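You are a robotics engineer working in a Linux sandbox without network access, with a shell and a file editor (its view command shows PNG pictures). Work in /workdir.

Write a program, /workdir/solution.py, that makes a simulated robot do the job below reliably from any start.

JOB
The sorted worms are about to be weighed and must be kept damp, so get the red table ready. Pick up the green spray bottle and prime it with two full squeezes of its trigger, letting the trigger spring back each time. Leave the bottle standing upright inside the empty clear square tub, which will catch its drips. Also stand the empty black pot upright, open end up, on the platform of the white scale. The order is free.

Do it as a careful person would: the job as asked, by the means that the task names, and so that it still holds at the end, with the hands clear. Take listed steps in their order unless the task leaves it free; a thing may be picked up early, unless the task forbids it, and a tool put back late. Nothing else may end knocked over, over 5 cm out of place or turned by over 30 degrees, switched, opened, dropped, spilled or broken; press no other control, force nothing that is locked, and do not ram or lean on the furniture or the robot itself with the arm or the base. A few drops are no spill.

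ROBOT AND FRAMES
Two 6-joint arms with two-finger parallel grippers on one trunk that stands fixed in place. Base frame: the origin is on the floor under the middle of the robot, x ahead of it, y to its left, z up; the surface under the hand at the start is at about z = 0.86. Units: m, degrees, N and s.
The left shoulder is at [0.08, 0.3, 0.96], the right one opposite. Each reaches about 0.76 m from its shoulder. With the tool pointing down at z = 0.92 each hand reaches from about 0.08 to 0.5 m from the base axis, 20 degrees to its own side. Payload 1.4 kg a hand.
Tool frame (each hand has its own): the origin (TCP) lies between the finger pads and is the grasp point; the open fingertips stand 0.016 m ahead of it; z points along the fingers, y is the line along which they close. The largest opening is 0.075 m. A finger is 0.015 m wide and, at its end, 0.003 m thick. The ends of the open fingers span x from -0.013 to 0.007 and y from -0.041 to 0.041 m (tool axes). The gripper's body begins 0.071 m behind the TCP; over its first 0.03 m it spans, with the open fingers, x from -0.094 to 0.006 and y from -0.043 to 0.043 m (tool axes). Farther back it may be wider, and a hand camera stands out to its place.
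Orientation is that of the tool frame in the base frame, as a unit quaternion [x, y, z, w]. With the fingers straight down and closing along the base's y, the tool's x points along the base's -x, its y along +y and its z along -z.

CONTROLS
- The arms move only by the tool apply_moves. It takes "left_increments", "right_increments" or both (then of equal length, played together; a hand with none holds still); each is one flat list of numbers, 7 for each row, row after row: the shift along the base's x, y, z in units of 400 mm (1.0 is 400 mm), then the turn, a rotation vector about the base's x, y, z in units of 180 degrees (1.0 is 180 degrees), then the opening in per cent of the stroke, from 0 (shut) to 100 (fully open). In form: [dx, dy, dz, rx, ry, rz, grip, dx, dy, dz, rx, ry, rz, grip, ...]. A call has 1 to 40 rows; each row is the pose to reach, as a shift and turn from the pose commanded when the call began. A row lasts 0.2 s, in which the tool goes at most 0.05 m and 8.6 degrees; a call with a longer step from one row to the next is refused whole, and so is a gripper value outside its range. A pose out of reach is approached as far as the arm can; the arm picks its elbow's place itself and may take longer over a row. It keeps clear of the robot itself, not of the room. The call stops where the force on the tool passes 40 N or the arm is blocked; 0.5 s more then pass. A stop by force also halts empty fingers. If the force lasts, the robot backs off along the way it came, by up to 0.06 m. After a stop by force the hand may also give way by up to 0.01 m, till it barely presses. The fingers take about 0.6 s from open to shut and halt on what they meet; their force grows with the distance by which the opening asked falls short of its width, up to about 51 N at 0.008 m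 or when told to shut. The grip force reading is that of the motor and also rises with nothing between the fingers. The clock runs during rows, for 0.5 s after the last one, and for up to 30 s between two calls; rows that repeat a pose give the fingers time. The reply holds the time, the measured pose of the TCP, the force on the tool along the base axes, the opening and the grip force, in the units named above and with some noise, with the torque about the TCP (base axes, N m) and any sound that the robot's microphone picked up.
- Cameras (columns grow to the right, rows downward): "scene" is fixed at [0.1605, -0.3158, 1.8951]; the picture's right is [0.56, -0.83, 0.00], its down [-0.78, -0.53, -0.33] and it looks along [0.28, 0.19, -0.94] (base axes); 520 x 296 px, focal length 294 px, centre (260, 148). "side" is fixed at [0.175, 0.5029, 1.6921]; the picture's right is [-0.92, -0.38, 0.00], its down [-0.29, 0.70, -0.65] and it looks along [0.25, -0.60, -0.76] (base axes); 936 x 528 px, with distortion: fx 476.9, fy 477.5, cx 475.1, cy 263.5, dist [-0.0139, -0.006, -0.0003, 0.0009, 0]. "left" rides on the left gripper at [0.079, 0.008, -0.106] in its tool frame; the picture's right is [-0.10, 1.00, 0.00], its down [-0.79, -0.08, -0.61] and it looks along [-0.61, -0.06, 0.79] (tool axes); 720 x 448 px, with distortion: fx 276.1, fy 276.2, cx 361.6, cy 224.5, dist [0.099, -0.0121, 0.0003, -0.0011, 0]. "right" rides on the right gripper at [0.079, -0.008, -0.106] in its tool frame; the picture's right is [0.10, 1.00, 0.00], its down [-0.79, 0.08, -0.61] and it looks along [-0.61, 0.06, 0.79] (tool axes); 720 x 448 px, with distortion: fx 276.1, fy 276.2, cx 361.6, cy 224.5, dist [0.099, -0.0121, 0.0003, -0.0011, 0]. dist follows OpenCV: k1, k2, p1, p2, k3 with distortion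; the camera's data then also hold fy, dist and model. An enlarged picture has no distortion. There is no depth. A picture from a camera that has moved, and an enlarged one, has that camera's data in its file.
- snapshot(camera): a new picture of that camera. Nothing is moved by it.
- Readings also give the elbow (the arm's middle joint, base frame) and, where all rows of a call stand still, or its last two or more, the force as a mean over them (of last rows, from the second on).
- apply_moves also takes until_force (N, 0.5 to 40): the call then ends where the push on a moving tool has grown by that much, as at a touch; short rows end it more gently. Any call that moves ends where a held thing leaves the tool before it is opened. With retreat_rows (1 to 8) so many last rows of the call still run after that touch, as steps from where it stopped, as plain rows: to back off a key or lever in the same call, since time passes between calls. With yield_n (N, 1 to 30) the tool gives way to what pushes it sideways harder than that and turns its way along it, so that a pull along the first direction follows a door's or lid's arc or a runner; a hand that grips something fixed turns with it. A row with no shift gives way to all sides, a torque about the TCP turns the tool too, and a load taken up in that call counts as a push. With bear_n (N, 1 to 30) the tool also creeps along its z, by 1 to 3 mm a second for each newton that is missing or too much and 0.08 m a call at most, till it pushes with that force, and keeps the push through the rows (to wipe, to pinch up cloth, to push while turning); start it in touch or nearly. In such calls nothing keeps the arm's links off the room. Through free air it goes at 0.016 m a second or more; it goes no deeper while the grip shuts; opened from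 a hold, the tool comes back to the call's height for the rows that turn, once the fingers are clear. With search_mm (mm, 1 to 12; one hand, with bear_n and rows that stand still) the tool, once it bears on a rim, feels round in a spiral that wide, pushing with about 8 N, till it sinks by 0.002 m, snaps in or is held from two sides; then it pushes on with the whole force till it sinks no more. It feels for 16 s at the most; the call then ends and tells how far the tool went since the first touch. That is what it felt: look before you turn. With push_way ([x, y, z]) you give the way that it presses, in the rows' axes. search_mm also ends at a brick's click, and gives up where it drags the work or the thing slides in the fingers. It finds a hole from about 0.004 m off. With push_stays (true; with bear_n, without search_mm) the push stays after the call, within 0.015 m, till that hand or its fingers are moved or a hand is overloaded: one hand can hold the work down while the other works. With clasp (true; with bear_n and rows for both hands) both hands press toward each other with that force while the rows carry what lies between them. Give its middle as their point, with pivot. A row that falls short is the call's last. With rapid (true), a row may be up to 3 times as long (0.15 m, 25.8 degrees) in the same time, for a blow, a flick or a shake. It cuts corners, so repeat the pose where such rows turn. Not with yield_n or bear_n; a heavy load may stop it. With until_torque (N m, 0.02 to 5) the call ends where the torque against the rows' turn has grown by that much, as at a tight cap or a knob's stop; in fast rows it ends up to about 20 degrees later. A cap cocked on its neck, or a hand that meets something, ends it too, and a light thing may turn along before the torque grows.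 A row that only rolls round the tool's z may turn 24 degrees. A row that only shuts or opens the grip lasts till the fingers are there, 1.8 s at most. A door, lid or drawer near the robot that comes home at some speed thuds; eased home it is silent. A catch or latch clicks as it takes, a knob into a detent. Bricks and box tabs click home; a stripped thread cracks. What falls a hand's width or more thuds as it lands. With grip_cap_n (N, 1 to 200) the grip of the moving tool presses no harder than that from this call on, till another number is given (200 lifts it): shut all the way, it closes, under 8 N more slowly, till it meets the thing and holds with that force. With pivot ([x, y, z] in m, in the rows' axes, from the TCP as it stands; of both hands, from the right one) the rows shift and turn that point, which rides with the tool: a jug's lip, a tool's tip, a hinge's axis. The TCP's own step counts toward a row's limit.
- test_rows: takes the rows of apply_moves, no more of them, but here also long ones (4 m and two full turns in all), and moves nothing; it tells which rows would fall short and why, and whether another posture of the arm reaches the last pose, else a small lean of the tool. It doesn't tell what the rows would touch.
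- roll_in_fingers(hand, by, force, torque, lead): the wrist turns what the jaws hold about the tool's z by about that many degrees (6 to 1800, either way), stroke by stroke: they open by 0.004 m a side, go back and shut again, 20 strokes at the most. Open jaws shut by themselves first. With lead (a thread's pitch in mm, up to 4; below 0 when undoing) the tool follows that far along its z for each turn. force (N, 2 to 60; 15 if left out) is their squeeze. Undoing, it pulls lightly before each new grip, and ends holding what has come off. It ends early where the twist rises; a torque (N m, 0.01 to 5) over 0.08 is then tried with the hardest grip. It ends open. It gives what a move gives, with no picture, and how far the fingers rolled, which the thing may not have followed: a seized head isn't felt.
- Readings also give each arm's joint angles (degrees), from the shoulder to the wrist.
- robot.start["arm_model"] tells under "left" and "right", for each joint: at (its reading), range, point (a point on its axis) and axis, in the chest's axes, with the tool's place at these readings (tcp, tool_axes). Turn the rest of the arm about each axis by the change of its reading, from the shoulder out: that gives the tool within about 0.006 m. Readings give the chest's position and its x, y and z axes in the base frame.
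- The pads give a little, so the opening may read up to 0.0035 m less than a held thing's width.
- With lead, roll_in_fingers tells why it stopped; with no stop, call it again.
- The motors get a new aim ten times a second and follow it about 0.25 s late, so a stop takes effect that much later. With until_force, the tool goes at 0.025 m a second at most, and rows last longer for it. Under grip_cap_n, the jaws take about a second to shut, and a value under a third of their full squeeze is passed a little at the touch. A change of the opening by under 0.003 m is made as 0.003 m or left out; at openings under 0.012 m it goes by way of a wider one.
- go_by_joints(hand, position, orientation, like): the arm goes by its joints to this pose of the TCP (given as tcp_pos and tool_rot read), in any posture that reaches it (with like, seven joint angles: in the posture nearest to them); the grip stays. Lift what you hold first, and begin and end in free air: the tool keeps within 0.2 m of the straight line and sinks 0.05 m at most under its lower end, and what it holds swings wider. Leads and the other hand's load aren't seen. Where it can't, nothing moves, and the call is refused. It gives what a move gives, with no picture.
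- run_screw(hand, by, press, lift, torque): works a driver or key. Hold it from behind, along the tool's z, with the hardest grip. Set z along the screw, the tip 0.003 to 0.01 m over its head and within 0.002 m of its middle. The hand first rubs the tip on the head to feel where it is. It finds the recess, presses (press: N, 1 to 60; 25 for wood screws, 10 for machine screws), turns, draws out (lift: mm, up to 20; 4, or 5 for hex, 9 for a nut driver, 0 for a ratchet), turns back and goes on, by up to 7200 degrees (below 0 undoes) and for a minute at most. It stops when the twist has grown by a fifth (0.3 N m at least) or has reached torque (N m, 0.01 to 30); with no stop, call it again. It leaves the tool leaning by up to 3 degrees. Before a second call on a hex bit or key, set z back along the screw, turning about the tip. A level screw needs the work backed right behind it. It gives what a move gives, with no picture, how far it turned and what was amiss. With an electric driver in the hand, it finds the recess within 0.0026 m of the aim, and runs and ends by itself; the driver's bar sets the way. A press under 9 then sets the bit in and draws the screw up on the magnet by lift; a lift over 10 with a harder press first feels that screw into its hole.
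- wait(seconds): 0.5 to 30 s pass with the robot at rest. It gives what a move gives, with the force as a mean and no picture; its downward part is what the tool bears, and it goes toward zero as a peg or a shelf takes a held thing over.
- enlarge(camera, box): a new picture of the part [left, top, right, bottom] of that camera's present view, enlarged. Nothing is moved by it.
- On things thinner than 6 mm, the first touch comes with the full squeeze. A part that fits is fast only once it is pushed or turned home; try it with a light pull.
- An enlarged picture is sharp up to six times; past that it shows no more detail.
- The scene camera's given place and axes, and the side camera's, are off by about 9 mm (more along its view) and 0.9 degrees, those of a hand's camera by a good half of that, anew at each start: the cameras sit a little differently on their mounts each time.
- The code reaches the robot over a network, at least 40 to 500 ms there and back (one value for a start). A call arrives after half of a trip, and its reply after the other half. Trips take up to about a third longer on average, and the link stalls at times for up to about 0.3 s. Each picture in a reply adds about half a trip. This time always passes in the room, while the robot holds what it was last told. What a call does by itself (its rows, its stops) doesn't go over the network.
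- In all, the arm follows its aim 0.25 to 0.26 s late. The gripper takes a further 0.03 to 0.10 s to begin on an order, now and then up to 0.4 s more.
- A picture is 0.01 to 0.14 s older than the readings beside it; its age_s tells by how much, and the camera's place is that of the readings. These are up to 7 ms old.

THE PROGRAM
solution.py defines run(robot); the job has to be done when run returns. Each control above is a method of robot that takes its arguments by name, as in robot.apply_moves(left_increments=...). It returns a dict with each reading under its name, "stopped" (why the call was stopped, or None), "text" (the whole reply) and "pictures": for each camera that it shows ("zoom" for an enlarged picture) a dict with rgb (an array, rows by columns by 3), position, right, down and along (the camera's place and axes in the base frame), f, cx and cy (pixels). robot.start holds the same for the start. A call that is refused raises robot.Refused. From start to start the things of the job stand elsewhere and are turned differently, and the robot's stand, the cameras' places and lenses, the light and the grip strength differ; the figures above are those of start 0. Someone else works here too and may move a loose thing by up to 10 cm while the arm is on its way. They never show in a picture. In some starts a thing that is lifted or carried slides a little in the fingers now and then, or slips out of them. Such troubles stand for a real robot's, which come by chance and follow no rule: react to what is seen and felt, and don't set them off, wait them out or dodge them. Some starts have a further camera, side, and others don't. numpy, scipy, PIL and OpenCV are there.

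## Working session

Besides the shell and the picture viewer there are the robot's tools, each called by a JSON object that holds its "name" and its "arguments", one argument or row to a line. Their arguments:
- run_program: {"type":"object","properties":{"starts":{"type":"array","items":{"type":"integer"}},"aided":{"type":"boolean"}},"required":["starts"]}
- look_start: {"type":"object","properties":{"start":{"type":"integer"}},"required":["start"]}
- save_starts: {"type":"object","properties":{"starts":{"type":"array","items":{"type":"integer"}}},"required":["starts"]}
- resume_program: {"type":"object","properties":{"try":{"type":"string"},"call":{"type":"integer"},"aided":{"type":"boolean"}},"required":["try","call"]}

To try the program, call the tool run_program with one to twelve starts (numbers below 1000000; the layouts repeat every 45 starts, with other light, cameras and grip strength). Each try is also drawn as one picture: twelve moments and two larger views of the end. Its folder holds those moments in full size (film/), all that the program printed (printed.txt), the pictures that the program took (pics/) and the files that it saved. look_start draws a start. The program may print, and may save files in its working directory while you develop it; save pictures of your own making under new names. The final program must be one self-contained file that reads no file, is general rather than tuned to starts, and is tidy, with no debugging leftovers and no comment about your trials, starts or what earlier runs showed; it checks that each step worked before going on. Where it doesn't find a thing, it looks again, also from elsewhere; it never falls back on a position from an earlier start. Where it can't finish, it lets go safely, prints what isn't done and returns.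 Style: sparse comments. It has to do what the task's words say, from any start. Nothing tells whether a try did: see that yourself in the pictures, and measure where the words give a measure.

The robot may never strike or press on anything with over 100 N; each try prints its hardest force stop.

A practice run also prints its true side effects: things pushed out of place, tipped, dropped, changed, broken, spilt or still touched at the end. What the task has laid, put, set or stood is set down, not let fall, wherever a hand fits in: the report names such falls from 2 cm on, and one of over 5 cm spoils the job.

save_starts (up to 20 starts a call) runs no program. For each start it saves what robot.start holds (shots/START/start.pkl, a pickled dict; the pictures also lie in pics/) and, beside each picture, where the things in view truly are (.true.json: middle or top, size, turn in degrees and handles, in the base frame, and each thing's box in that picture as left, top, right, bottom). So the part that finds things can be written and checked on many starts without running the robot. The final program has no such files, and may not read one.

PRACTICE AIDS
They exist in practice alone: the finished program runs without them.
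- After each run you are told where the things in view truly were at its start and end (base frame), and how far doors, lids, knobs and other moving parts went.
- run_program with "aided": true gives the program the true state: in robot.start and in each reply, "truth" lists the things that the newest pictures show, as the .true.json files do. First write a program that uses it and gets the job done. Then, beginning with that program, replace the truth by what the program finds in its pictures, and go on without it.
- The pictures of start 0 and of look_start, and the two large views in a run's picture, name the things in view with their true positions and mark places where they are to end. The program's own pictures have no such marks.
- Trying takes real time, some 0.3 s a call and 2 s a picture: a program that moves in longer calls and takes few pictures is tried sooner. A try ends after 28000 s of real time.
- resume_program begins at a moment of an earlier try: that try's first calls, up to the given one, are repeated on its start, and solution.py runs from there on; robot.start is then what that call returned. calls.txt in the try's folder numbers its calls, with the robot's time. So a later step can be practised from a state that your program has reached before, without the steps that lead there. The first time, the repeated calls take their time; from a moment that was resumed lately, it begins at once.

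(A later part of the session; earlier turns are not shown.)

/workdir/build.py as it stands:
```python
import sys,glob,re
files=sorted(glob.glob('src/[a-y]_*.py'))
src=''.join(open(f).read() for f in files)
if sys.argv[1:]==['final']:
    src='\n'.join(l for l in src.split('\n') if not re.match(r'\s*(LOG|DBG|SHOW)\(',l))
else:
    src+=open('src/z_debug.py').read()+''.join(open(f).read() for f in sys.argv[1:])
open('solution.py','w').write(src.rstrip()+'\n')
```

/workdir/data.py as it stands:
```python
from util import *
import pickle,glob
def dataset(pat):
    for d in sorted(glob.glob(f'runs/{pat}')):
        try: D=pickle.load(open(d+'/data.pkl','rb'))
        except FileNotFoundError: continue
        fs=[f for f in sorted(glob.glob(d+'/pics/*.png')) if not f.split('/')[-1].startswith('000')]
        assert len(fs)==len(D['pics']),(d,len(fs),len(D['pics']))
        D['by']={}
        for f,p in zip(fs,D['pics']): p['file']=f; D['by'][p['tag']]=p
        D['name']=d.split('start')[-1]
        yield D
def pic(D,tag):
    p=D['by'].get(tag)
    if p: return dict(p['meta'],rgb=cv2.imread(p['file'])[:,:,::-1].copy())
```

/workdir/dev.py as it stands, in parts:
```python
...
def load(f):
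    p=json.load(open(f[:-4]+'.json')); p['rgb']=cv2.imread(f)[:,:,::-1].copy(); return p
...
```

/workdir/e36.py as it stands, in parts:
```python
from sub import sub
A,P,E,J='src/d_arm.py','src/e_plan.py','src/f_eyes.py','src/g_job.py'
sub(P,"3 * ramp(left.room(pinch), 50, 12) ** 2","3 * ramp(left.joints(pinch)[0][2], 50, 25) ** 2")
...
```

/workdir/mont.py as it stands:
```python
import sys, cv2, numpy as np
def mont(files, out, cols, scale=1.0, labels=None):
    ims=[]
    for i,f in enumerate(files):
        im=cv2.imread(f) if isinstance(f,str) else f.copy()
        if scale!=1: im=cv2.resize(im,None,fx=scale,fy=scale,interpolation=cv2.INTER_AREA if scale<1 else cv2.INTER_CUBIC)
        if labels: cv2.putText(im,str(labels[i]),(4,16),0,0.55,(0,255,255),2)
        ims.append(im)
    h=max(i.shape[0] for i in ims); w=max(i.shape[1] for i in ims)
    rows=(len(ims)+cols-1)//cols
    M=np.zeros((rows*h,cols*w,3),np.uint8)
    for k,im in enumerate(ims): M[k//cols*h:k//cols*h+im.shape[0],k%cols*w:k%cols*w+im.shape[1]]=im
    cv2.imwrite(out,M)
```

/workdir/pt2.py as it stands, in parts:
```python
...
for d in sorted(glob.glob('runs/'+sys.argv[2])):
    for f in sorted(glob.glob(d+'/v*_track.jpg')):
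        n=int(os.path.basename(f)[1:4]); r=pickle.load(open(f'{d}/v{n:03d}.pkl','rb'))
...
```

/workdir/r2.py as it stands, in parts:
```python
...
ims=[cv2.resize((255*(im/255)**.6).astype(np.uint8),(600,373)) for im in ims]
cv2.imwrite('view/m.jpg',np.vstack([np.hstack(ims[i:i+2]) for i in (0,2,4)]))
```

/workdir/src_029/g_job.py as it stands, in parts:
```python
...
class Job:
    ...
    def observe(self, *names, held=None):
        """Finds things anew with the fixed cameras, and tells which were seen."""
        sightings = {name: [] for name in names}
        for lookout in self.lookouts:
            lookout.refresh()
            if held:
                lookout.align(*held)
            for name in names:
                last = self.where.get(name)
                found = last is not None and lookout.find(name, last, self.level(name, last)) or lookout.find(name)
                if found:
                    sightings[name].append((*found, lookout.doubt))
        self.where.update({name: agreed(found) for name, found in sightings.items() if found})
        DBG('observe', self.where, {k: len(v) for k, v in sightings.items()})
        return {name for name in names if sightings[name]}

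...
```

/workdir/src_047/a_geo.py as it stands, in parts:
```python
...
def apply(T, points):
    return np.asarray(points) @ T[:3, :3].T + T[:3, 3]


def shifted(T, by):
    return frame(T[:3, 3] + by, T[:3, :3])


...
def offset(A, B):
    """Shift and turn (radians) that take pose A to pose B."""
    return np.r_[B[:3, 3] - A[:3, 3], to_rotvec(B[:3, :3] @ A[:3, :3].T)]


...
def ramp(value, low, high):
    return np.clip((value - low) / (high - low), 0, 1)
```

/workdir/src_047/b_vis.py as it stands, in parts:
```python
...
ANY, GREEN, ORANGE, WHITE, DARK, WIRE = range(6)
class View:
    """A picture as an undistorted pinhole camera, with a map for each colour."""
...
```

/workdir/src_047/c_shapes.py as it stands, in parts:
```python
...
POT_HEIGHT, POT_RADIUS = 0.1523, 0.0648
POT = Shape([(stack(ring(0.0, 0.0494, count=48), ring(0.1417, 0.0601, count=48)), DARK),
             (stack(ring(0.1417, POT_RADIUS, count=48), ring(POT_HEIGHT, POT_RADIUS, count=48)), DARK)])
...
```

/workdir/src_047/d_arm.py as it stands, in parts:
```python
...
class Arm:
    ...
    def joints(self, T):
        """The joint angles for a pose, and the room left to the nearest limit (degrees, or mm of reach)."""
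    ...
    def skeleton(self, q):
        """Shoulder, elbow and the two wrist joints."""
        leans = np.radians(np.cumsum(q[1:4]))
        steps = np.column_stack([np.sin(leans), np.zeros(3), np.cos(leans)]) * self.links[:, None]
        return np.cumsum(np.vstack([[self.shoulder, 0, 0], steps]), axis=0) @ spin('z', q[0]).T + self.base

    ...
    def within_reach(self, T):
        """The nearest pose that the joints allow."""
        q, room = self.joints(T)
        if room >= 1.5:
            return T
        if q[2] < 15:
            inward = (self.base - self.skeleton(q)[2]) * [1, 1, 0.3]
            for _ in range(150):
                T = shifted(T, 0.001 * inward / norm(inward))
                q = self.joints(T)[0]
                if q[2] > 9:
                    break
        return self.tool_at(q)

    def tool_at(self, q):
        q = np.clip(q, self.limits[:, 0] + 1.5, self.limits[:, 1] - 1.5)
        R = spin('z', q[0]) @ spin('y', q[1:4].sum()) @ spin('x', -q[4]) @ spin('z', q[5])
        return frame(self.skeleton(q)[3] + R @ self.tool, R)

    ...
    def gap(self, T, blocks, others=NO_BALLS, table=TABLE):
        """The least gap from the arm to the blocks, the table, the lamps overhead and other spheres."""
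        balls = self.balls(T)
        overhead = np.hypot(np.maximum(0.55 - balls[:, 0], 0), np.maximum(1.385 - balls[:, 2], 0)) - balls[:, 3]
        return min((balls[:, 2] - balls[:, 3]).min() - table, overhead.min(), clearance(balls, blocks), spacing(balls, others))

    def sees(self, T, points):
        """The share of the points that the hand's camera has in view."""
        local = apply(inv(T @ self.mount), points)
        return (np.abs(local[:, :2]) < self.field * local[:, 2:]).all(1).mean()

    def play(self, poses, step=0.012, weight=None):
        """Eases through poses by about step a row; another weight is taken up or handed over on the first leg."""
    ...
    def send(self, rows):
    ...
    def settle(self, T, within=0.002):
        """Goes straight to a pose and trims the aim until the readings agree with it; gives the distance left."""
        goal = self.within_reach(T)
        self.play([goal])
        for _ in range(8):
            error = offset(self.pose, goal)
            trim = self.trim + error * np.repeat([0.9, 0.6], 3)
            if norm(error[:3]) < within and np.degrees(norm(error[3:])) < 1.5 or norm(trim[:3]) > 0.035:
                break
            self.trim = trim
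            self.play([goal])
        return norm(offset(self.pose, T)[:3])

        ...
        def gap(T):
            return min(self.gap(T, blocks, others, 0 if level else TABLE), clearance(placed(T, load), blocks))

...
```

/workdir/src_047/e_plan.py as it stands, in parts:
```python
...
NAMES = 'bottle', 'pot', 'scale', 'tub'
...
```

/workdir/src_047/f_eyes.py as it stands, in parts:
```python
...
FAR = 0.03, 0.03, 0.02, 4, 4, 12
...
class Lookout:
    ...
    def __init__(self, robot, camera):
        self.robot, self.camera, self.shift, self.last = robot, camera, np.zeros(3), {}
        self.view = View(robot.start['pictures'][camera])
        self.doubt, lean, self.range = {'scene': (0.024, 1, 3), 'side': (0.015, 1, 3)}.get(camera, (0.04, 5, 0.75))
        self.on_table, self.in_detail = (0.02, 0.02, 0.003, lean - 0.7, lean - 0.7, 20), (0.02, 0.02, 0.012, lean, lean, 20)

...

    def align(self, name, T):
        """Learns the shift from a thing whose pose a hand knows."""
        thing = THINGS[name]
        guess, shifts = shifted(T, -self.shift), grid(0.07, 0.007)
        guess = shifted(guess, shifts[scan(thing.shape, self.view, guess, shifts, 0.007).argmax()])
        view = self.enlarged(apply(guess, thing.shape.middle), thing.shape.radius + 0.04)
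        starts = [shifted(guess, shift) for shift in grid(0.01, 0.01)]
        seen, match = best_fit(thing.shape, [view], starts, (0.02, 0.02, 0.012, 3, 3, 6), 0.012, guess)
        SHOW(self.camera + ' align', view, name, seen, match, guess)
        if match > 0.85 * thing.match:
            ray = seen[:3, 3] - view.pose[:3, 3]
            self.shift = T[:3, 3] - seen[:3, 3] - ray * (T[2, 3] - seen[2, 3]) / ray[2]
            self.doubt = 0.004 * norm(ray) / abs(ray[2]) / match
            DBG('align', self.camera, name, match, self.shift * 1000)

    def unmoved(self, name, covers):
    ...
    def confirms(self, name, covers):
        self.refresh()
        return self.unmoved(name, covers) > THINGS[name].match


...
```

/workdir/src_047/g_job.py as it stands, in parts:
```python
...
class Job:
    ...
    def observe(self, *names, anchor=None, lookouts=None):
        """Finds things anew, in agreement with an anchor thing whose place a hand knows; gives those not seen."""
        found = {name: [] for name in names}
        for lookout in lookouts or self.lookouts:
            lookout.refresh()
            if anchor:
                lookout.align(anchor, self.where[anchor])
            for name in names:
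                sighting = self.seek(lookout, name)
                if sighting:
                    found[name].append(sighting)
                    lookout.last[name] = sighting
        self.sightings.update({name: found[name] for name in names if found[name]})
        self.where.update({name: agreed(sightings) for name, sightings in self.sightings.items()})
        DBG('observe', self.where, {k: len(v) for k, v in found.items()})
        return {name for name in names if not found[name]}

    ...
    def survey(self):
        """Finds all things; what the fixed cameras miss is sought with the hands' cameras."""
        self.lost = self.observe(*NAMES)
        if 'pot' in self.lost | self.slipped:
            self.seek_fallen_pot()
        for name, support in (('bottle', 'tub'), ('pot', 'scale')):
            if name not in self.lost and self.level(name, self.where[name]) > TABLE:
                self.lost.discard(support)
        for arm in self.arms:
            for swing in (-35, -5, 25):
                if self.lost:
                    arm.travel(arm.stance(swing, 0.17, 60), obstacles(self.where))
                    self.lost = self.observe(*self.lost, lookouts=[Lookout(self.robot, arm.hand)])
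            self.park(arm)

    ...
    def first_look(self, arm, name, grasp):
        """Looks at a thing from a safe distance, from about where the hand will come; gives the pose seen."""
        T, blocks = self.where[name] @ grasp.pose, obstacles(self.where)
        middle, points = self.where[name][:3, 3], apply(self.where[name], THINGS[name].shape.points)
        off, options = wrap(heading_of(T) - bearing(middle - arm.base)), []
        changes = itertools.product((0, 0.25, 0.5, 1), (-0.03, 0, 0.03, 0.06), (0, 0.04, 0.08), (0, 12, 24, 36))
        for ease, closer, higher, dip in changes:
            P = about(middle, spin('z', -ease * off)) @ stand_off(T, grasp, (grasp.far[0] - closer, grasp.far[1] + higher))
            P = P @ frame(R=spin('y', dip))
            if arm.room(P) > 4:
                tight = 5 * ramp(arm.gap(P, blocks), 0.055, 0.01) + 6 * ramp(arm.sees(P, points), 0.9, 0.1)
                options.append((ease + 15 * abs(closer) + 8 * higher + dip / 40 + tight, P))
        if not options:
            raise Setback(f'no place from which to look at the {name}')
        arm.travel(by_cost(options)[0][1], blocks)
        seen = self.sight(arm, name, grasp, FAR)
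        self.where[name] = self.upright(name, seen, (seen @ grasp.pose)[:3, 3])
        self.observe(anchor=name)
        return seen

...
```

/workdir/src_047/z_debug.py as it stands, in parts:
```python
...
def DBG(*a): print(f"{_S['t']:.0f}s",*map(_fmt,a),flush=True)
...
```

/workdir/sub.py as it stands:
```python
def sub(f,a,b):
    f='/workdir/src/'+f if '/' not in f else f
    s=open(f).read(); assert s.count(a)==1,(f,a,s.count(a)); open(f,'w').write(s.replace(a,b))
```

```bash
cd /workdir && cat src/a_geo.py; cat p3.py | head -120; cat par.sh; ls *.py | tr '\n' ' '; cat dev.py | head -40
```

```text
"""Prime the spray bottle, stand it in the tub, and stand the pot on the scale."""
import itertools
from collections import Counter, namedtuple
from contextlib import contextmanager, suppress
from copy import copy
from operator import itemgetter

import cv2
import numpy as np
from numpy.linalg import inv, norm
from scipy.spatial import ConvexHull
from scipy.spatial.transform import Rotation

TABLE = 0.86
UP = np.array([0.0, 0.0, 1.0])
first, second = itemgetter(0), itemgetter(1)


# ---------------------------------------------------------------- geometry

def spin(axis, degrees):
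    c, s = np.cos(np.radians(degrees)), np.sin(np.radians(degrees))
    return np.array({'x': [[1, 0, 0], [0, c, -s], [0, s, c]],
                     'y': [[c, 0, s], [0, 1, 0], [-s, 0, c]],
                     'z': [[c, -s, 0], [s, c, 0], [0, 0, 1]]}[axis], float)


def from_rotvec(w):
    return cv2.Rodrigues(np.array(w, float))[0]


def to_rotvec(R):
    return Rotation.from_matrix(R[:3, :3]).as_rotvec()


def frame(p=(0, 0, 0), R=np.eye(3)):
    T = np.eye(4)
    T[:3, :3], T[:3, 3] = R, p
    return T


def standing(x, y, yaw=0.0, z=TABLE):
    return frame((x, y, z), spin('z', yaw))


def pointing(heading, pitch, roll=0.0):
    """Tool axes with the fingers along a heading, pitched below the horizontal."""
    return spin('z', heading) @ spin('y', 90 + pitch) @ spin('z', roll)


def apply(T, points):
    return np.asarray(points) @ T[:3, :3].T + T[:3, 3]


def shifted(T, by):
    return frame(T[:3, 3] + by, T[:3, :3])


def about(point, R):
    return frame(point - R @ point, R)


def offset(A, B):
    """Shift and turn (radians) that take pose A to pose B."""
    return np.r_[B[:3, 3] - A[:3, 3], to_rotvec(B[:3, :3] @ A[:3, :3].T)]


def moved(T, by):
    return frame(T[:3, 3] + by[:3], from_rotvec(by[3:]) @ T[:3, :3])


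def apart(A, B):
    return norm(A[:2, 3] - B[:2, 3])


def bearing(v):
    return np.degrees(np.arctan2(v[1], v[0]))


def wrap(degrees):
    return (degrees + 180) % 360 - 180


def ramp(value, low, high):
    return np.clip((value - low) / (high - low), 0, 1)

# whole job on a kinematic stand-in: finds dead ends of the planning
import dev,io,contextlib
from dev import *
from p2 import case
G=dev.__dict__
class World: pass
w=World()
def lev(name,T):
    if name=='pot' and apart(T,w.W['scale'])<.1: return TABLE+PLATFORM[2]
    if name=='bottle' and apart(T,w.W['tub'])<.08: return TABLE+TUB_FLOOR
    return TABLE
def observe(self,*names,anchor=None,lookouts=None):
    for n in names: self.where[n]=shifted(w.W[n],np.r_[w.rng.normal(0,.004,2),0]); 
    if 'bottle' in names: self.where['bottle']=turned(self.where['bottle'],w.rng.normal(0,2))
    return set()
def track(arm,name,expected,spread,pivot):
    T=w.W[name]; p=apply(T,pivot)
    return shifted(about(p,from_rotvec(w.err[arm.hand][3:]))@T,w.err[arm.hand][:3]+w.rng.normal(0,.0005,3))
def send(self,rows):
    job=w.job; old=self.pose; self.aim=rows[-1]; self.pose=self.within_reach(self.goal); w.rows+=len(rows)
    if self.grip==0:
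        if job.load and job.load.arm is self:
            self.opening=np.mean(job.load.grasp.width)
            if w.held is None: w.held=inv(self.pose)@w.W[job.load.name]; w.name=job.load.name; w.arm=self; w.log.append(f"[{self.hand[0]} {w.name[0]} z{job.load.grasp.pose[2,3]:.2f} a{wrap(heading_of(job.load.grasp.pose)):.0f}")
            w.W[w.name]=self.pose@w.held
        else: self.opening=.048
    else:
        self.opening=self.grip*STROKE/100
        if w.held is not None and w.arm is self:
            T=w.W[w.name]; w.W[w.name]=standing(*T[:2,3],bearing(T[:,0]),lev(w.name,T)); w.held=None; w.log[-1]+=f">{T[0,3]:.2f},{T[1,3]:.2f}]"
    return dict(text='click')
def lower(self,T): self.play([T],.005,0.0)
_route=Arm.route
def travel(self,goal,blocks,others=NO_BALLS,weight=None,level=False):
    start=self.goal if level or weight in(None,self.weight) else shifted(self.goal,.012*UP)
    path=self.route(start,goal,blocks,self.load,others,level)
    if path is None: raise Setback(f'no way {self.hand} {sys._getframe(1).f_code.co_name}<{sys._getframe(2).f_code.co_name}')
    g=min(min(self.gap(T,blocks,others,0 if level else TABLE),clearance(placed(T,self.load),blocks) if len(self.load) else 1) for T in path)
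    if g<.008: w.log.append(f'!{g*1000:.0f}mm:{sys._getframe(1).f_code.co_name}')
    if len(self.load) and not level and w.job.load.name=='bottle' and w.job.load.grasp.pose[2,3]<.18: w.log.append('NECKLIFT')
    self.trim=np.zeros(6); self.play([start]+path+[goal],.02,weight)
class Look:
    def __init__(s,*a): pass
    def candidates(s,*a): return []
    def confirms(s,*a): return True
    def find(s,*a): return None
_init=Job.__init__
def init(self,robot): _init(self,robot); w.job=self; self.where=dict(w.W)
Job.__init__=init; Job.observe=observe; G['track']=track; G['Lookout']=Look; Arm.send=send; Arm.lower=lower; Arm.travel=travel; Arm.look=lambda s:s
Arm.calibrate=lambda s:setattr(s,'calibrated',True)
def say(*a): w.log.append(' '.join(map(str,a)))
G['print']=say
if __name__=='__main__':
  for seed in eval(sys.argv[1]):
    n,w.W=case(seed); w.rng=np.random.default_rng(seed); w.held=None; w.log=[]; w.rows=0
    w.err={h:np.r_[w.rng.normal(0,.003,2),w.rng.normal(.008,.009),np.radians(w.rng.normal(0,2,3))] for h in('left','right')}
    t0=time.time(); run(Fake(n))
    s=' '.join(w.log).replace('Setback:','SB').replace('The job is done.','OK')
    sys.stdout.write(f'{seed} {n} {time.time()-t0:.0f}s {s[:330]} {"" if s.endswith("OK") else "FAIL"}\n'); sys.stdout.flush()
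#!/bin/bash
# par.sh script a b : runs range(a,b) on two cores
export OMP_NUM_THREADS=1 OPENBLAS_NUM_THREADS=1
python3 $1 "range($2,$3,2)" > /tmp/a.txt 2>&1 & python3 $1 "range($2+1,$3,2)" > /tmp/b.txt 2>&1; wait; cat /tmp/a.txt /tmp/b.txt | sort -n > /tmp/par.txt
b1.py build.py c1.py c2.py data.py dev.py e1.py e2.py e3.py e35.py e36.py e37.py e38.py e4.py f1.py f2.py f3.py final_037.py final_042.py g1.py g2.py g3.py h1.py h2.py h3.py j1.py k1.py kin.py m.py mont.py mot.py mp.py mv.py p1.py p2.py p3.py p4.py peek.py pt1.py pt2.py pv.py q1.py r1.py r2.py solution.py sub.py summ.py t.py t0.py t1.py t2.py util.py v1.py x1.py x_blind.py x_noside.py x_topple.py import glob,json,pickle,sys,os,time
for _f in sorted(glob.glob('/workdir/src/[a-y]_*.py')): exec(compile(open(_f).read(),_f,'exec'))
from mont import mont
from data import dataset,pic
np.set_printoptions(precision=4,suppress=True,linewidth=200)
def load(f):
    p=json.load(open(f[:-4]+'.json')); p['rgb']=cv2.imread(f)[:,:,::-1].copy(); return p
def shot(n): return pickle.load(open(f'/workdir/shots/{n}/start.pkl','rb'))
SHOTS=sorted(int(d) for d in os.listdir('/workdir/shots') if os.path.exists(f'/workdir/shots/{d}/start.pkl'))
def hand_pose(o,h): return frame(o[h+'_tcp_pos'],Rotation.from_quat(o[h+'_tool_rot']).as_matrix())
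def draw(view,items,k=1,crop=None):
    im=np.clip(view.rgb[:,:,::-1],0,255).astype(np.uint8).copy()
    if k!=1: im=cv2.resize(im,None,fx=k,fy=k,interpolation=cv2.INTER_CUBIC)
    for j,(shape,T) in enumerate(items):
        X,n,c=shape.outline(view,T,4/k)
        for u in view.project(apply(T,X)):
            if abs(u).max()<5000: cv2.circle(im,tuple(np.round((u+.5)*k-.5).astype(int).tolist()),1 if k>1.5 else 0,[(255,255,0),(255,0,255),(255,0,0),(0,255,255)][j%4],-1)
    if crop:
        shape,T=items[0]; u=view.project(apply(T,shape.middle))*k; h=crop*shape.radius/view.pixel(apply(T,shape.middle))*k
        im=cv2.warpAffine(im,np.array([[150/h,0,150-u[0]*150/h],[0,150/h,150-u[1]*150/h]]),(300,300),flags=cv2.INTER_AREA)
    return im
def truth_poses(T):
    if isinstance(T,list): T={t['name']:t for t in T}
    o={}
    if 'water mister' in T:
        b=T['water mister']; c=np.array(b['centre'])+0.01*spin('z',b['yaw'])[:,0]; o['bottle']=standing(c[0],c[1],b['yaw']+180)
    if 'black pot' in T: o['pot']=standing(*T['black pot']['centre'][:2])
    if 'scale platform' in T: o['scale']=standing(*T['scale platform']['top'][:2],T['scale']['yaw'] if 'scale' in T else T['scale platform']['yaw'])@frame((0,-.023,0))
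    if 'clear weighing tub' in T: o['tub']=standing(*T['clear weighing tub']['centre'][:2],T['clear weighing tub']['yaw'])
    return o
SH=dict(bottle=BOTTLE,pot=POT,scale=SCALE,tub=TUB); LONG=dict(bottle='water mister',pot='black pot',scale='scale platform',tub='clear weighing tub')
def all_sets(): return list(dataset('009*'))+list(dataset('010*'))
def LOG(*a): pass
def DBG(*a): pass
class Fake:
    def __init__(s,n): s.start=shot(n)
def layout(n):
    tr=[]
    for c in('scene','side','left','right'): tr+=json.load(open(f'/workdir/shots/{n}/pics/000_{c}.true.json'))['things']
    return truth_poses(tr)
```

```bash
cd /workdir && cat > u1.py <<'E'
from dev import *
import re
def load_v(f):
    d=pickle.load(open(f,'rb')); p=dict(d['picture']); p['rgb']=cv2.imdecode(p['rgb'],1)
    v=View(p,d['pose']); v.maps[WHITE][:]=.7
    return d,v
def far_looks(name,runs='runs/0[34]*'):
    out=[]
    for f in sorted(glob.glob(runs+'/v*_track.jpg')):
        pk=f.replace('_track.jpg','.pkl')
        if not os.path.exists(pk): continue
        d=pickle.load(open(pk,'rb'))
        if d['name']==name and d['spread'] is not None and tuple(d['spread'])==FAR: out.append((pk,d))
    return out
if __name__=='__main__':
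    L=far_looks('pot'); print(len(L))
    rows=[]
    for pk,d in L:
        loc=apply(inv(d['pose']),apply(d['T'],POT.points)); fld=.85*np.array([360,224])/276
        share=(np.abs(loc[:,:2])<fld*loc[:,2:]).all(1).mean()
        e=d['pose'][:3,3]-d['T'][:3,3]
        rows.append((d['match'],pk,share,e[2]-POT_HEIGHT,norm(e[:2]),norm(offset(d['expected'],d['T'])[:3])))
    rows.sort()
    for r in rows[:22]: print('%.2f %s share %.2f above %.3f dist %.3f moved %.3f'%r)
    A=np.array([(r[0],)+r[2:] for r in rows]); print(np.percentile(A,[0,10,50,90,100],axis=0))
    ims=[cv2.imread(r[1].replace('.pkl','_track.jpg')) for r in rows[:12]]
    cv2.imwrite('view/m.jpg',np.vstack([np.hstack(ims[i:i+3]) for i in range(0,12,3)]))
E
python3 u1.py
```

```text
165
0.16 runs/040_start9/v075.pkl share 0.93 above 0.078 dist 0.225 moved 0.072
0.17 runs/040_start9/v159.pkl share 0.85 above 0.072 dist 0.233 moved 0.062
0.19 runs/040_start9/v201.pkl share 0.86 above 0.071 dist 0.237 moved 0.060
0.19 runs/040_start9/v095.pkl share 0.86 above 0.068 dist 0.228 moved 0.060
0.19 runs/040_start9/v035.pkl share 0.88 above 0.072 dist 0.248 moved 0.058
0.20 runs/040_start9/v055.pkl share 0.86 above 0.070 dist 0.233 moved 0.065
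0.25 runs/032_start32/v102.pkl share 0.75 above 0.025 dist 0.205 moved 0.059
0.38 runs/040_start9/v115.pkl share 0.75 above 0.008 dist 0.182 moved 0.062
0.38 runs/040_start9/v179.pkl share 0.75 above 0.008 dist 0.187 moved 0.061
0.39 runs/040_start9/v243.pkl share 0.75 above 0.008 dist 0.182 moved 0.060
0.41 runs/040_start9/v137.pkl share 0.75 above 0.006 dist 0.168 moved 0.069
0.41 runs/040_start9/v221.pkl share 0.75 above 0.008 dist 0.196 moved 0.074
0.46 runs/047_start134/v065.pkl share 0.75 above 0.015 dist 0.242 moved 0.049
0.49 runs/034_start49/v061.pkl share 0.75 above 0.011 dist 0.257 moved 0.030
0.51 runs/047_start141/v115.pkl share 0.75 above -0.009 dist 0.268 moved 0.066
0.52 runs/039_start6/v009.pkl share 0.75 above 0.001 dist 0.200 moved 0.033
0.54 runs/040_start12/v029.pkl share 0.75 above -0.003 dist 0.271 moved 0.045
0.56 runs/043_start137/v086.pkl share 1.00 above 0.097 dist 0.310 moved 0.100
0.57 runs/041_start106/v064.pkl share 0.88 above 0.109 dist 0.217 moved 0.016
0.57 runs/047_start148/v090.pkl share 0.92 above 0.100 dist 0.226 moved 0.025
0.57 runs/030_start13/v086.pkl share 0.94 above 0.101 dist 0.242 moved 0.036
0.57 runs/030_start23/v090.pkl share 0.90 above 0.104 dist 0.211 moved 0.008
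[[ 0.1561  0.3125 -0.059   0.1335  0.004 ]
 [ 0.5521  0.75    0.0119  0.1967  0.0075]
 [ 0.6388  0.8698  0.1016  0.2164  0.0189]
 [ 0.6881  0.9271  0.1157  0.2567  0.0682]
 [ 0.8646  1.      0.1305  0.3179  0.1068]]
```

View /workdir/view/m.jpg

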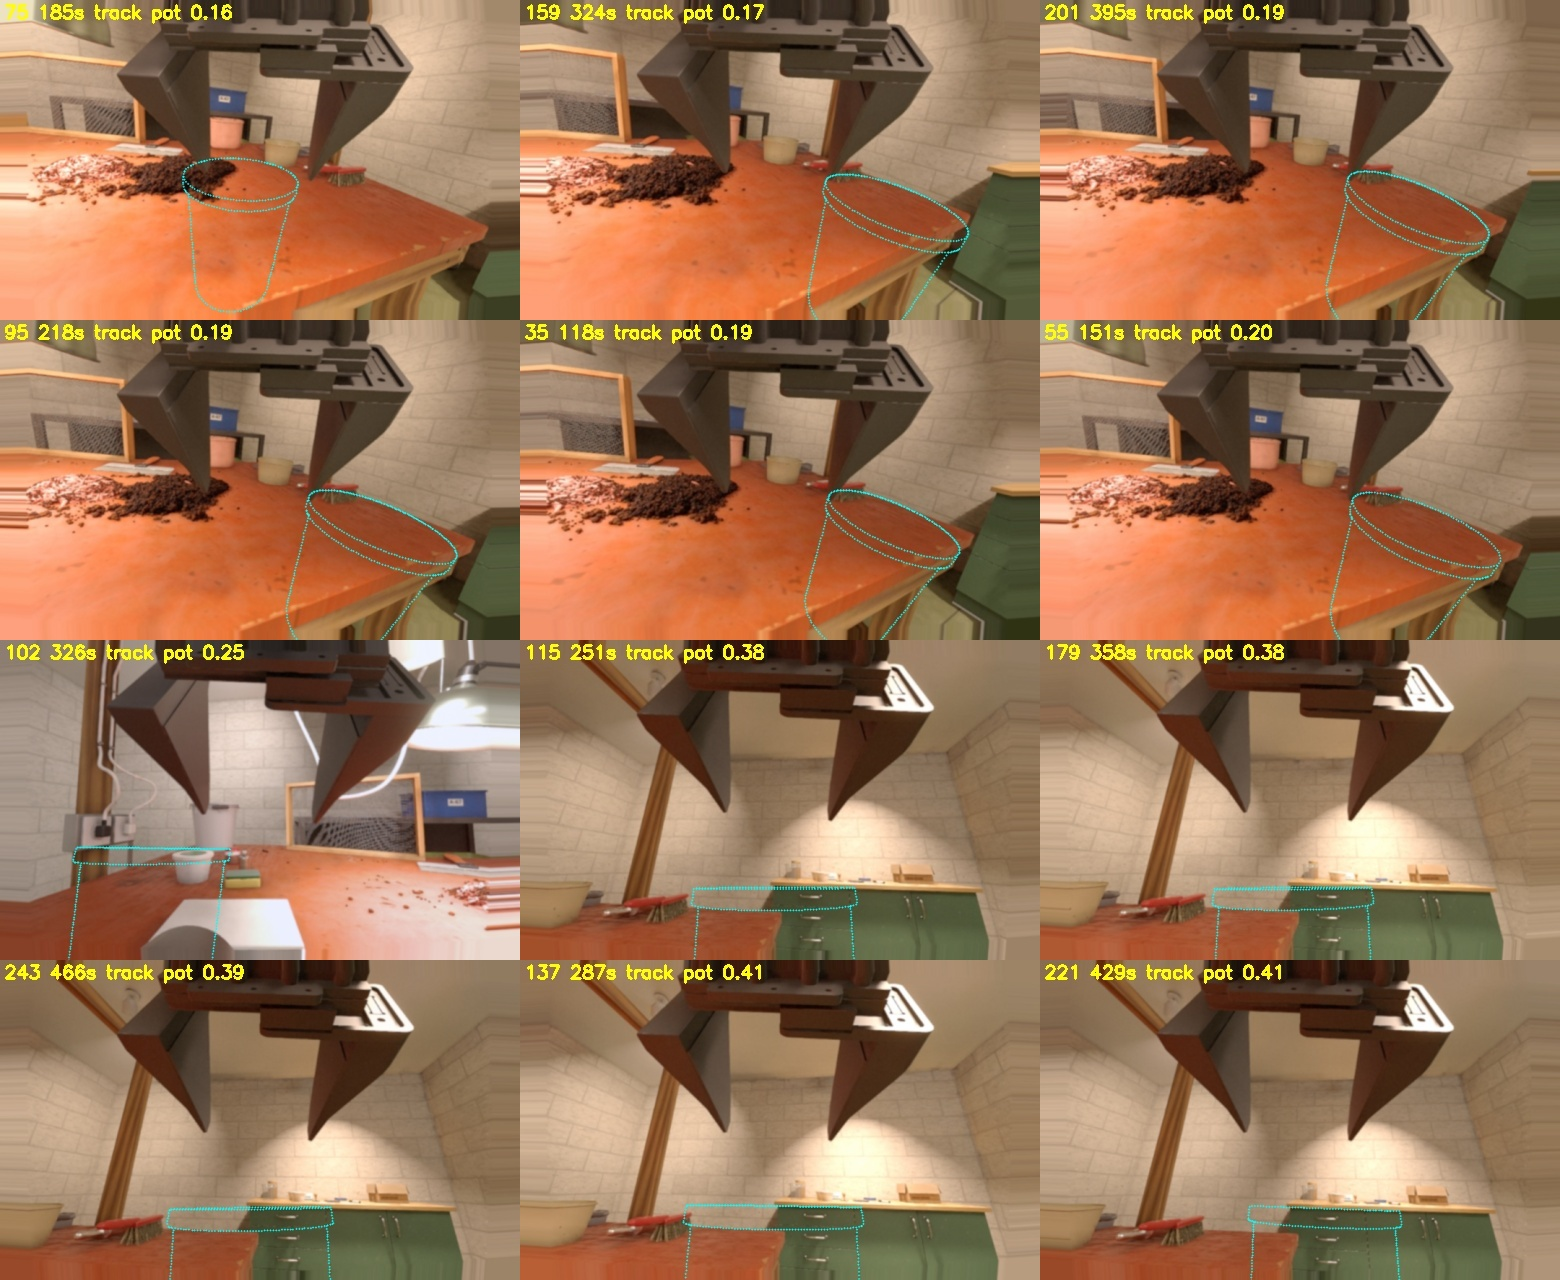

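```bash
cd /workdir && python3 - <<'E'
import pickle,numpy as np,glob
np.set_printoptions(precision=1,suppress=True,linewidth=220)
for f in sorted(glob.glob('runs/0[34]*/moves.pkl')):
    try: M=pickle.load(open(f,'rb'))
    except Exception: continue
    if not M or 'lever' not in M[0]: continue
    e=[abs(m['read'][1]+0.5*m['read'][2]-m['aim'][1]-0.5*m['aim'][2]) for m in M]
    bad=[i for i,m in enumerate(M) if m['aim'][2]<22 and m['w']<=1 and e[i]>1.9]
    if bad and '141' not in f:
        print(f)
        for i in sorted({j for b in bad for j in range(max(b-2,0),min(b+2,len(M)))}):
            m=M[i]; print('  ',f"{m['t']:.0f}",m['hand'][0],'w',m['w'],'n',m['n'],'aim',m['aim'][:4],'read',m['read'][:4],'dz %.0f'%((m['pose'][2,3]-m['goal'][2,3])*1000),'F',m['force'],'trim',m['trim'][:3]*1000)
E
```

```text
runs/030_start6/moves.pkl
   291 l w 1.0 n 4 aim [-13.   54.5  15.1  33.6] read [-12.8  54.   16.3  34.2] dz 7 F [-12.4   3.   -5.9] trim [0. 0. 0.]
   292 l w 1.0 n 2 aim [-13.2  54.9  15.4  33.4] read [-12.9  54.5  15.7  34.6] dz 4 F [-6.9  2.  -2.9] trim [ 1.3 -1.1 -6.1]
   294 l w 1.0 n 2 aim [-13.2  52.9  21.4  29.3] read [-13.   55.4  20.9  31.6] dz -26 F [15.4 -2.9  2.5] trim [ 1.3 -1.1 -6.1]
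   295 l w 1.0 n 2 aim [-13.2  52.4  18.2  31.4] read [-12.9  53.1  18.5  32.4] dz 16 F [-9.6  2.7 -5.8] trim [-2.2 -1.  17.3]
runs/031_start26/moves.pkl
   258 l w 0.0 n 3 aim [  2.3  -5.  106.6  22.4] read [  2.3  -5.3 106.8  22.4] dz -0 F [-1.7 -0.6  0.3] trim [ 2.1  0.2 -0.4]
   261 l w 1.0 n 6 aim [  2.3  -6.6 101.6  27.3] read [  2.2  -5.8 102.7  27.8] dz -7 F [-1.3 -0.3 -4.3] trim [0. 0. 0.]
   268 l w 1.0 n 22 aim [-22.9  47.5  18.6  57.4] read [-5.7  7.7 86.5 28.4] dz -27 F [ 0.6  0.4 -0.2] trim [0. 0. 0.]
   271 l w 0.0 n 3 aim [-5.7  7.7 86.5 28.4] read [-5.8  7.7 86.5 28.4] dz 0 F [-0.1  0.1  0.5] trim [0. 0. 0.]
runs/032_start58/moves.pkl
   51 r w 0.0 n 22 aim [-2.9 27.  54.3 58.4] read [-3.1 26.3 54.8 58. ] dz 3 F [0.3 0.3 0.8] trim [0. 0. 0.]
   61 r w 0.0 n 12 aim [ -5.8  72.6  28.3 -44.4] read [ -5.8  71.   29.5 -43. ] dz 7 F [-9.8  3.7  2. ] trim [0. 0. 0.]
   63 r w 0.0 n 5 aim [-6.5 72.6  9.7 34.6] read [-6.3 69.8 20.9 19.3] dz -16 F [ 9.  -1.5 -0.5] trim [0. 0. 0.]
   64 r w 0.0 n 2 aim [-6.8 70.5  9.2 42.3] read [-6.5 66.9 19.1 32.7] dz 5 F [ 3.6 -0.7 -0.8] trim [-0.6 -2.5 14.4]
runs/034_start46/moves.pkl
   151 l w 0.0 n 2 aim [-36.4  56.6  48.5 -16.3] read [-36.5  56.   49.  -16.7] dz -1 F [-6.3  3.4  0.3] trim [ 1.9  0.3 -6. ]
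   154 l w 0.0 n 6 aim [-36.1  73.2  11.3   7.8] read [-36.3  73.9  11.9   9.4] dz -27 F [ 0.2 -0.8 -0.6] trim [ 1.9  0.3 -6. ]
   155 l w 0.0 n 2 aim [-36.   72.2   9.9   8.1] read [-36.2  74.8  11.1  13.7] dz -49 F [10.9 -9.1 -4.3] trim [ 4.3  0.2 18.4]
   157 l w 0.0 n 3 aim [-36.   72.2   9.9   8.1] read [-36.1  74.5   8.    9.4] dz -1 F [ 8.6 -6.1 -1.6] trim [ 4.3  0.2 18.4]
   289 l w 0.0 n 2 aim [-47.1  57.   50.1 -12.4] read [-46.8  56.2  50.6 -12.6] dz 1 F [-3.8  5.2  0.6] trim [ 0.  -1.9 -5.4]
   291 l w 0.0 n 8 aim [-42.5  77.3  10.4   6.8] read [-42.8  78.   10.3   9.2] dz -22 F [ 1.1 -1.3  0.1] trim [ 0.  -1.9 -5.4]
   292 l w 0.0 n 2 aim [-42.1  75.6  10.9   6. ] read [-42.1  80.1   9.   11.8] dz -47 F [ 9.6 -9.8 -5.7] trim [ 4.6  0.6 14.6]
   294 l w 0.0 n 3 aim [-42.1  75.6  10.9   6. ] read [-42.4  76.9   9.7   5.6] dz 10 F [ 7.8 -7.4 -2.2] trim [ 4.6  0.6 14.6]
   332 l w 0.0 n 2 aim [-38.7  48.9  64.4 -17.3] read [-38.5  48.4  65.2 -18. ] dz -2 F [0.8 0.2 0. ] trim [ 0.5 -1.9 -4.6]
   335 l w 0.0 n 9 aim [-37.5  76.5  10.9   8.6] read [-37.7  76.5  12.5  10.2] dz -26 F [-6.1  4.  -0.2] trim [ 0.5 -1.9 -4.6]
   336 l w 0.0 n 2 aim [-37.2  74.8  11.1   7.9] read [-37.3  78.7   9.9  13.4] dz -45 F [ 8.8 -6.4 -2.8] trim [ 4.8 -1.3 18.5]
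   338 l w 0.0 n 3 aim [-37.2  74.8  11.1   7.9] read [-37.3  74.8  10.3   7.2] dz 27 F [ 3.9 -4.1  0.3] trim [ 4.8 -1.3 18.5]
```

```bash
cd /workdir && python3 - <<'E'
from sub import sub
sub('src/d_arm.py','''        q, room = self.joints(T)
        if room >= 1.5:
            return T
        if q[2] < 15:
            inward = (self.base - self.skeleton(q)[2]) * [1, 1, 0.3]
            for _ in range(150):
                T = shifted(T, 0.001 * inward / norm(inward))
                q = self.joints(T)[0]
                if q[2] > 9:
                    break
        return self.tool_at(q)
''','''        (q, room), least_bend = self.joints(T), 14 if len(self.load) else 8.5
        if room >= 1.5 and q[2] >= least_bend:
            return T
        inward = (self.base - self.skeleton(q)[2]) * [1, 1, 0.3]
        for _ in range(150):
            if q[2] >= least_bend:
                break
            T = shifted(T, 0.001 * inward / norm(inward))
            q = self.joints(T)[0]
        return self.tool_at(q)
''')
sub('src/d_arm.py','''        goal = self.within_reach(T)
        self.play([goal])
        for _ in range(8):
            error = offset(self.pose, goal)
''','''        goal = self.within_reach(T)
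        for _ in range(9):
            self.play([goal])
            if self.joints(goal)[0][2] < 25:
                self.send([self.aim] * 4)  # the outstretched arm takes longer to come to rest
            error = offset(self.pose, goal)
''')
sub('src/d_arm.py','''            self.trim = trim
            self.play([goal])
        return''','''            self.trim = trim
        return''')
sub('src/g_job.py','''                tight = 5 * ramp(arm.gap(P, blocks), 0.055, 0.01) + 6 * ramp(arm.sees(P, points), 0.9, 0.1)
''','''                tight = 5 * ramp(arm.gap(P, blocks), 0.055, 0.01) + 6 * ramp(arm.sees(P, points), 0.9, 0.1)
                if name == 'pot':  # seen edge-on, its rim is like any level line
                    tight += 3 * ramp((P @ arm.mount)[2, 3] - points[:, 2].max(), 0.07, 0.02)
''')
sub('src/g_job.py','''                lookout.align(anchor, self.where[anchor])
''','''                lookout.align(anchor, self.where[anchor], self.load is None)
''')
sub('src/g_job.py','''        self.lost = self.observe(*NAMES)
''','''        for lookout in self.lookouts:
            lookout.realign()
        self.lost = self.observe(*NAMES)
''')
sub('src/f_eyes.py','''        self.robot, self.camera, self.shift, self.last = robot, camera, np.zeros(3), {}
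''','''        self.robot, self.camera, self.shift, self.lasting, self.last = robot, camera, np.zeros(3), [], {}
''')
sub('src/f_eyes.py','''    def align(self, name, T):
        """Learns the shift from a thing whose pose a hand knows."""
''','''    def align(self, name, T, lasting):
        """Learns the shift from a thing whose pose a hand knows; one learnt from a load holds only for that load."""
''')
sub('src/f_eyes.py','''            DBG('align', self.camera, name, match, self.shift * 1000)
''','''            if lasting:
                self.lasting.append([*self.shift, self.doubt])
            DBG('align', self.camera, name, match, self.shift * 1000)

    def realign(self):
        if self.lasting:
            usual = np.median(self.lasting, axis=0)
            self.shift, self.doubt = usual[:3], usual[3]
''')
sub('p3.py','''    def confirms(s,*a): return True
''','''    def confirms(s,*a): return True
    def realign(s): pass
''')
E
grep -n "class Look" -A6 p4.py | head; sed -n 1,30p p4.py
```

```text
# route statistics on the stand-in
import p3
from p3 import *
_tr=Arm.travel
def travel(self,goal,blocks,others=NO_BALLS,weight=None,level=False):
    if not len(self.load):
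        t0=time.time(); used=[]; _s=Arm.sweep
        Arm.sweep=lambda s,A,B:(used.extend(_s(s,A,B)),used[-len(_s(s,A,B)):])[1]
        path=self.route(self.goal,goal,blocks,self.load,others,level); Arm.sweep=_s
        if path:
            q=np.array([self.joints(T)[0] for T in [self.goal]+path]); sw=any(np.allclose(path[0],U) for U in used)
            print('R',sys._getframe(1).f_code.co_name,int(sw),len(path),round(np.maximum(min(q[0,2],q[-1,2],20)-q[:,2],0).sum()),round(abs(np.diff(q,axis=0)).max()),round(1000*min(self.gap(T,blocks,others) for T in path)),round(time.time()-t0,2),file=open('/tmp/routes.txt','a'))
    _tr(self,goal,blocks,others,weight,level)
Arm.travel=travel
import builtins; print=builtins.print
for seed in eval(sys.argv[1]):
    n,w.W=case(seed); w.rng=np.random.default_rng(seed); w.held=None; w.log=[]; w.rows=0
    w.err={h:np.r_[w.rng.normal(0,.003,2),w.rng.normal(.008,.009),np.radians(w.rng.normal(0,2,3))] for h in('left','right')}
    t0=time.time(); run(Fake(n))
    s=' '.join(w.log).replace('Setback:','SB').replace('The job is done.','OK')
    sys.stdout.write(f'{seed} {n} {time.time()-t0:.0f}s {s[:330]} {"" if s.endswith("OK") else "FAIL"}\n'); sys.stdout.flush()Traceback (most recent call last):
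  File "<stdin>", line 70, in <module>
  File "/workdir/sub.py", line 3, in sub
    s=open(f).read(); assert s.count(a)==1,(f,a,s.count(a)); open(f,'w').write(s.replace(a,b))
      ~~~~^^^
FileNotFoundError: [Errno 2] No such file or directory: '/workdir/src/p3.py'
```

```bash
cd /workdir && cat sub.py && sed -i 's/^    def confirms(s,\*a): return True/&\n    def realign(s): pass/' p3.py && diff -r src src_047 | grep -c '^[<>]' && python3 build.py && (timeout 570 ./par.sh p3.py 0 42; grep -c OK /tmp/par.txt; grep -E "FAIL|SB|!" /tmp/par.txt | cut -c1-260)
```

```text
def sub(f,a,b):
    f='/workdir/src/'+f if '/' not in f else f
    s=open(f).read(); assert s.count(a)==1,(f,a,s.count(a)); open(f,'w').write(s.replace(a,b))
43
42
2 2 25s !3mm:approach [r b z0.14 a-90>0.72,-0.21] [r b z0.20 a0>0.52,-0.24] [l p z0.15 a29>0.58,0.08] OK 
```

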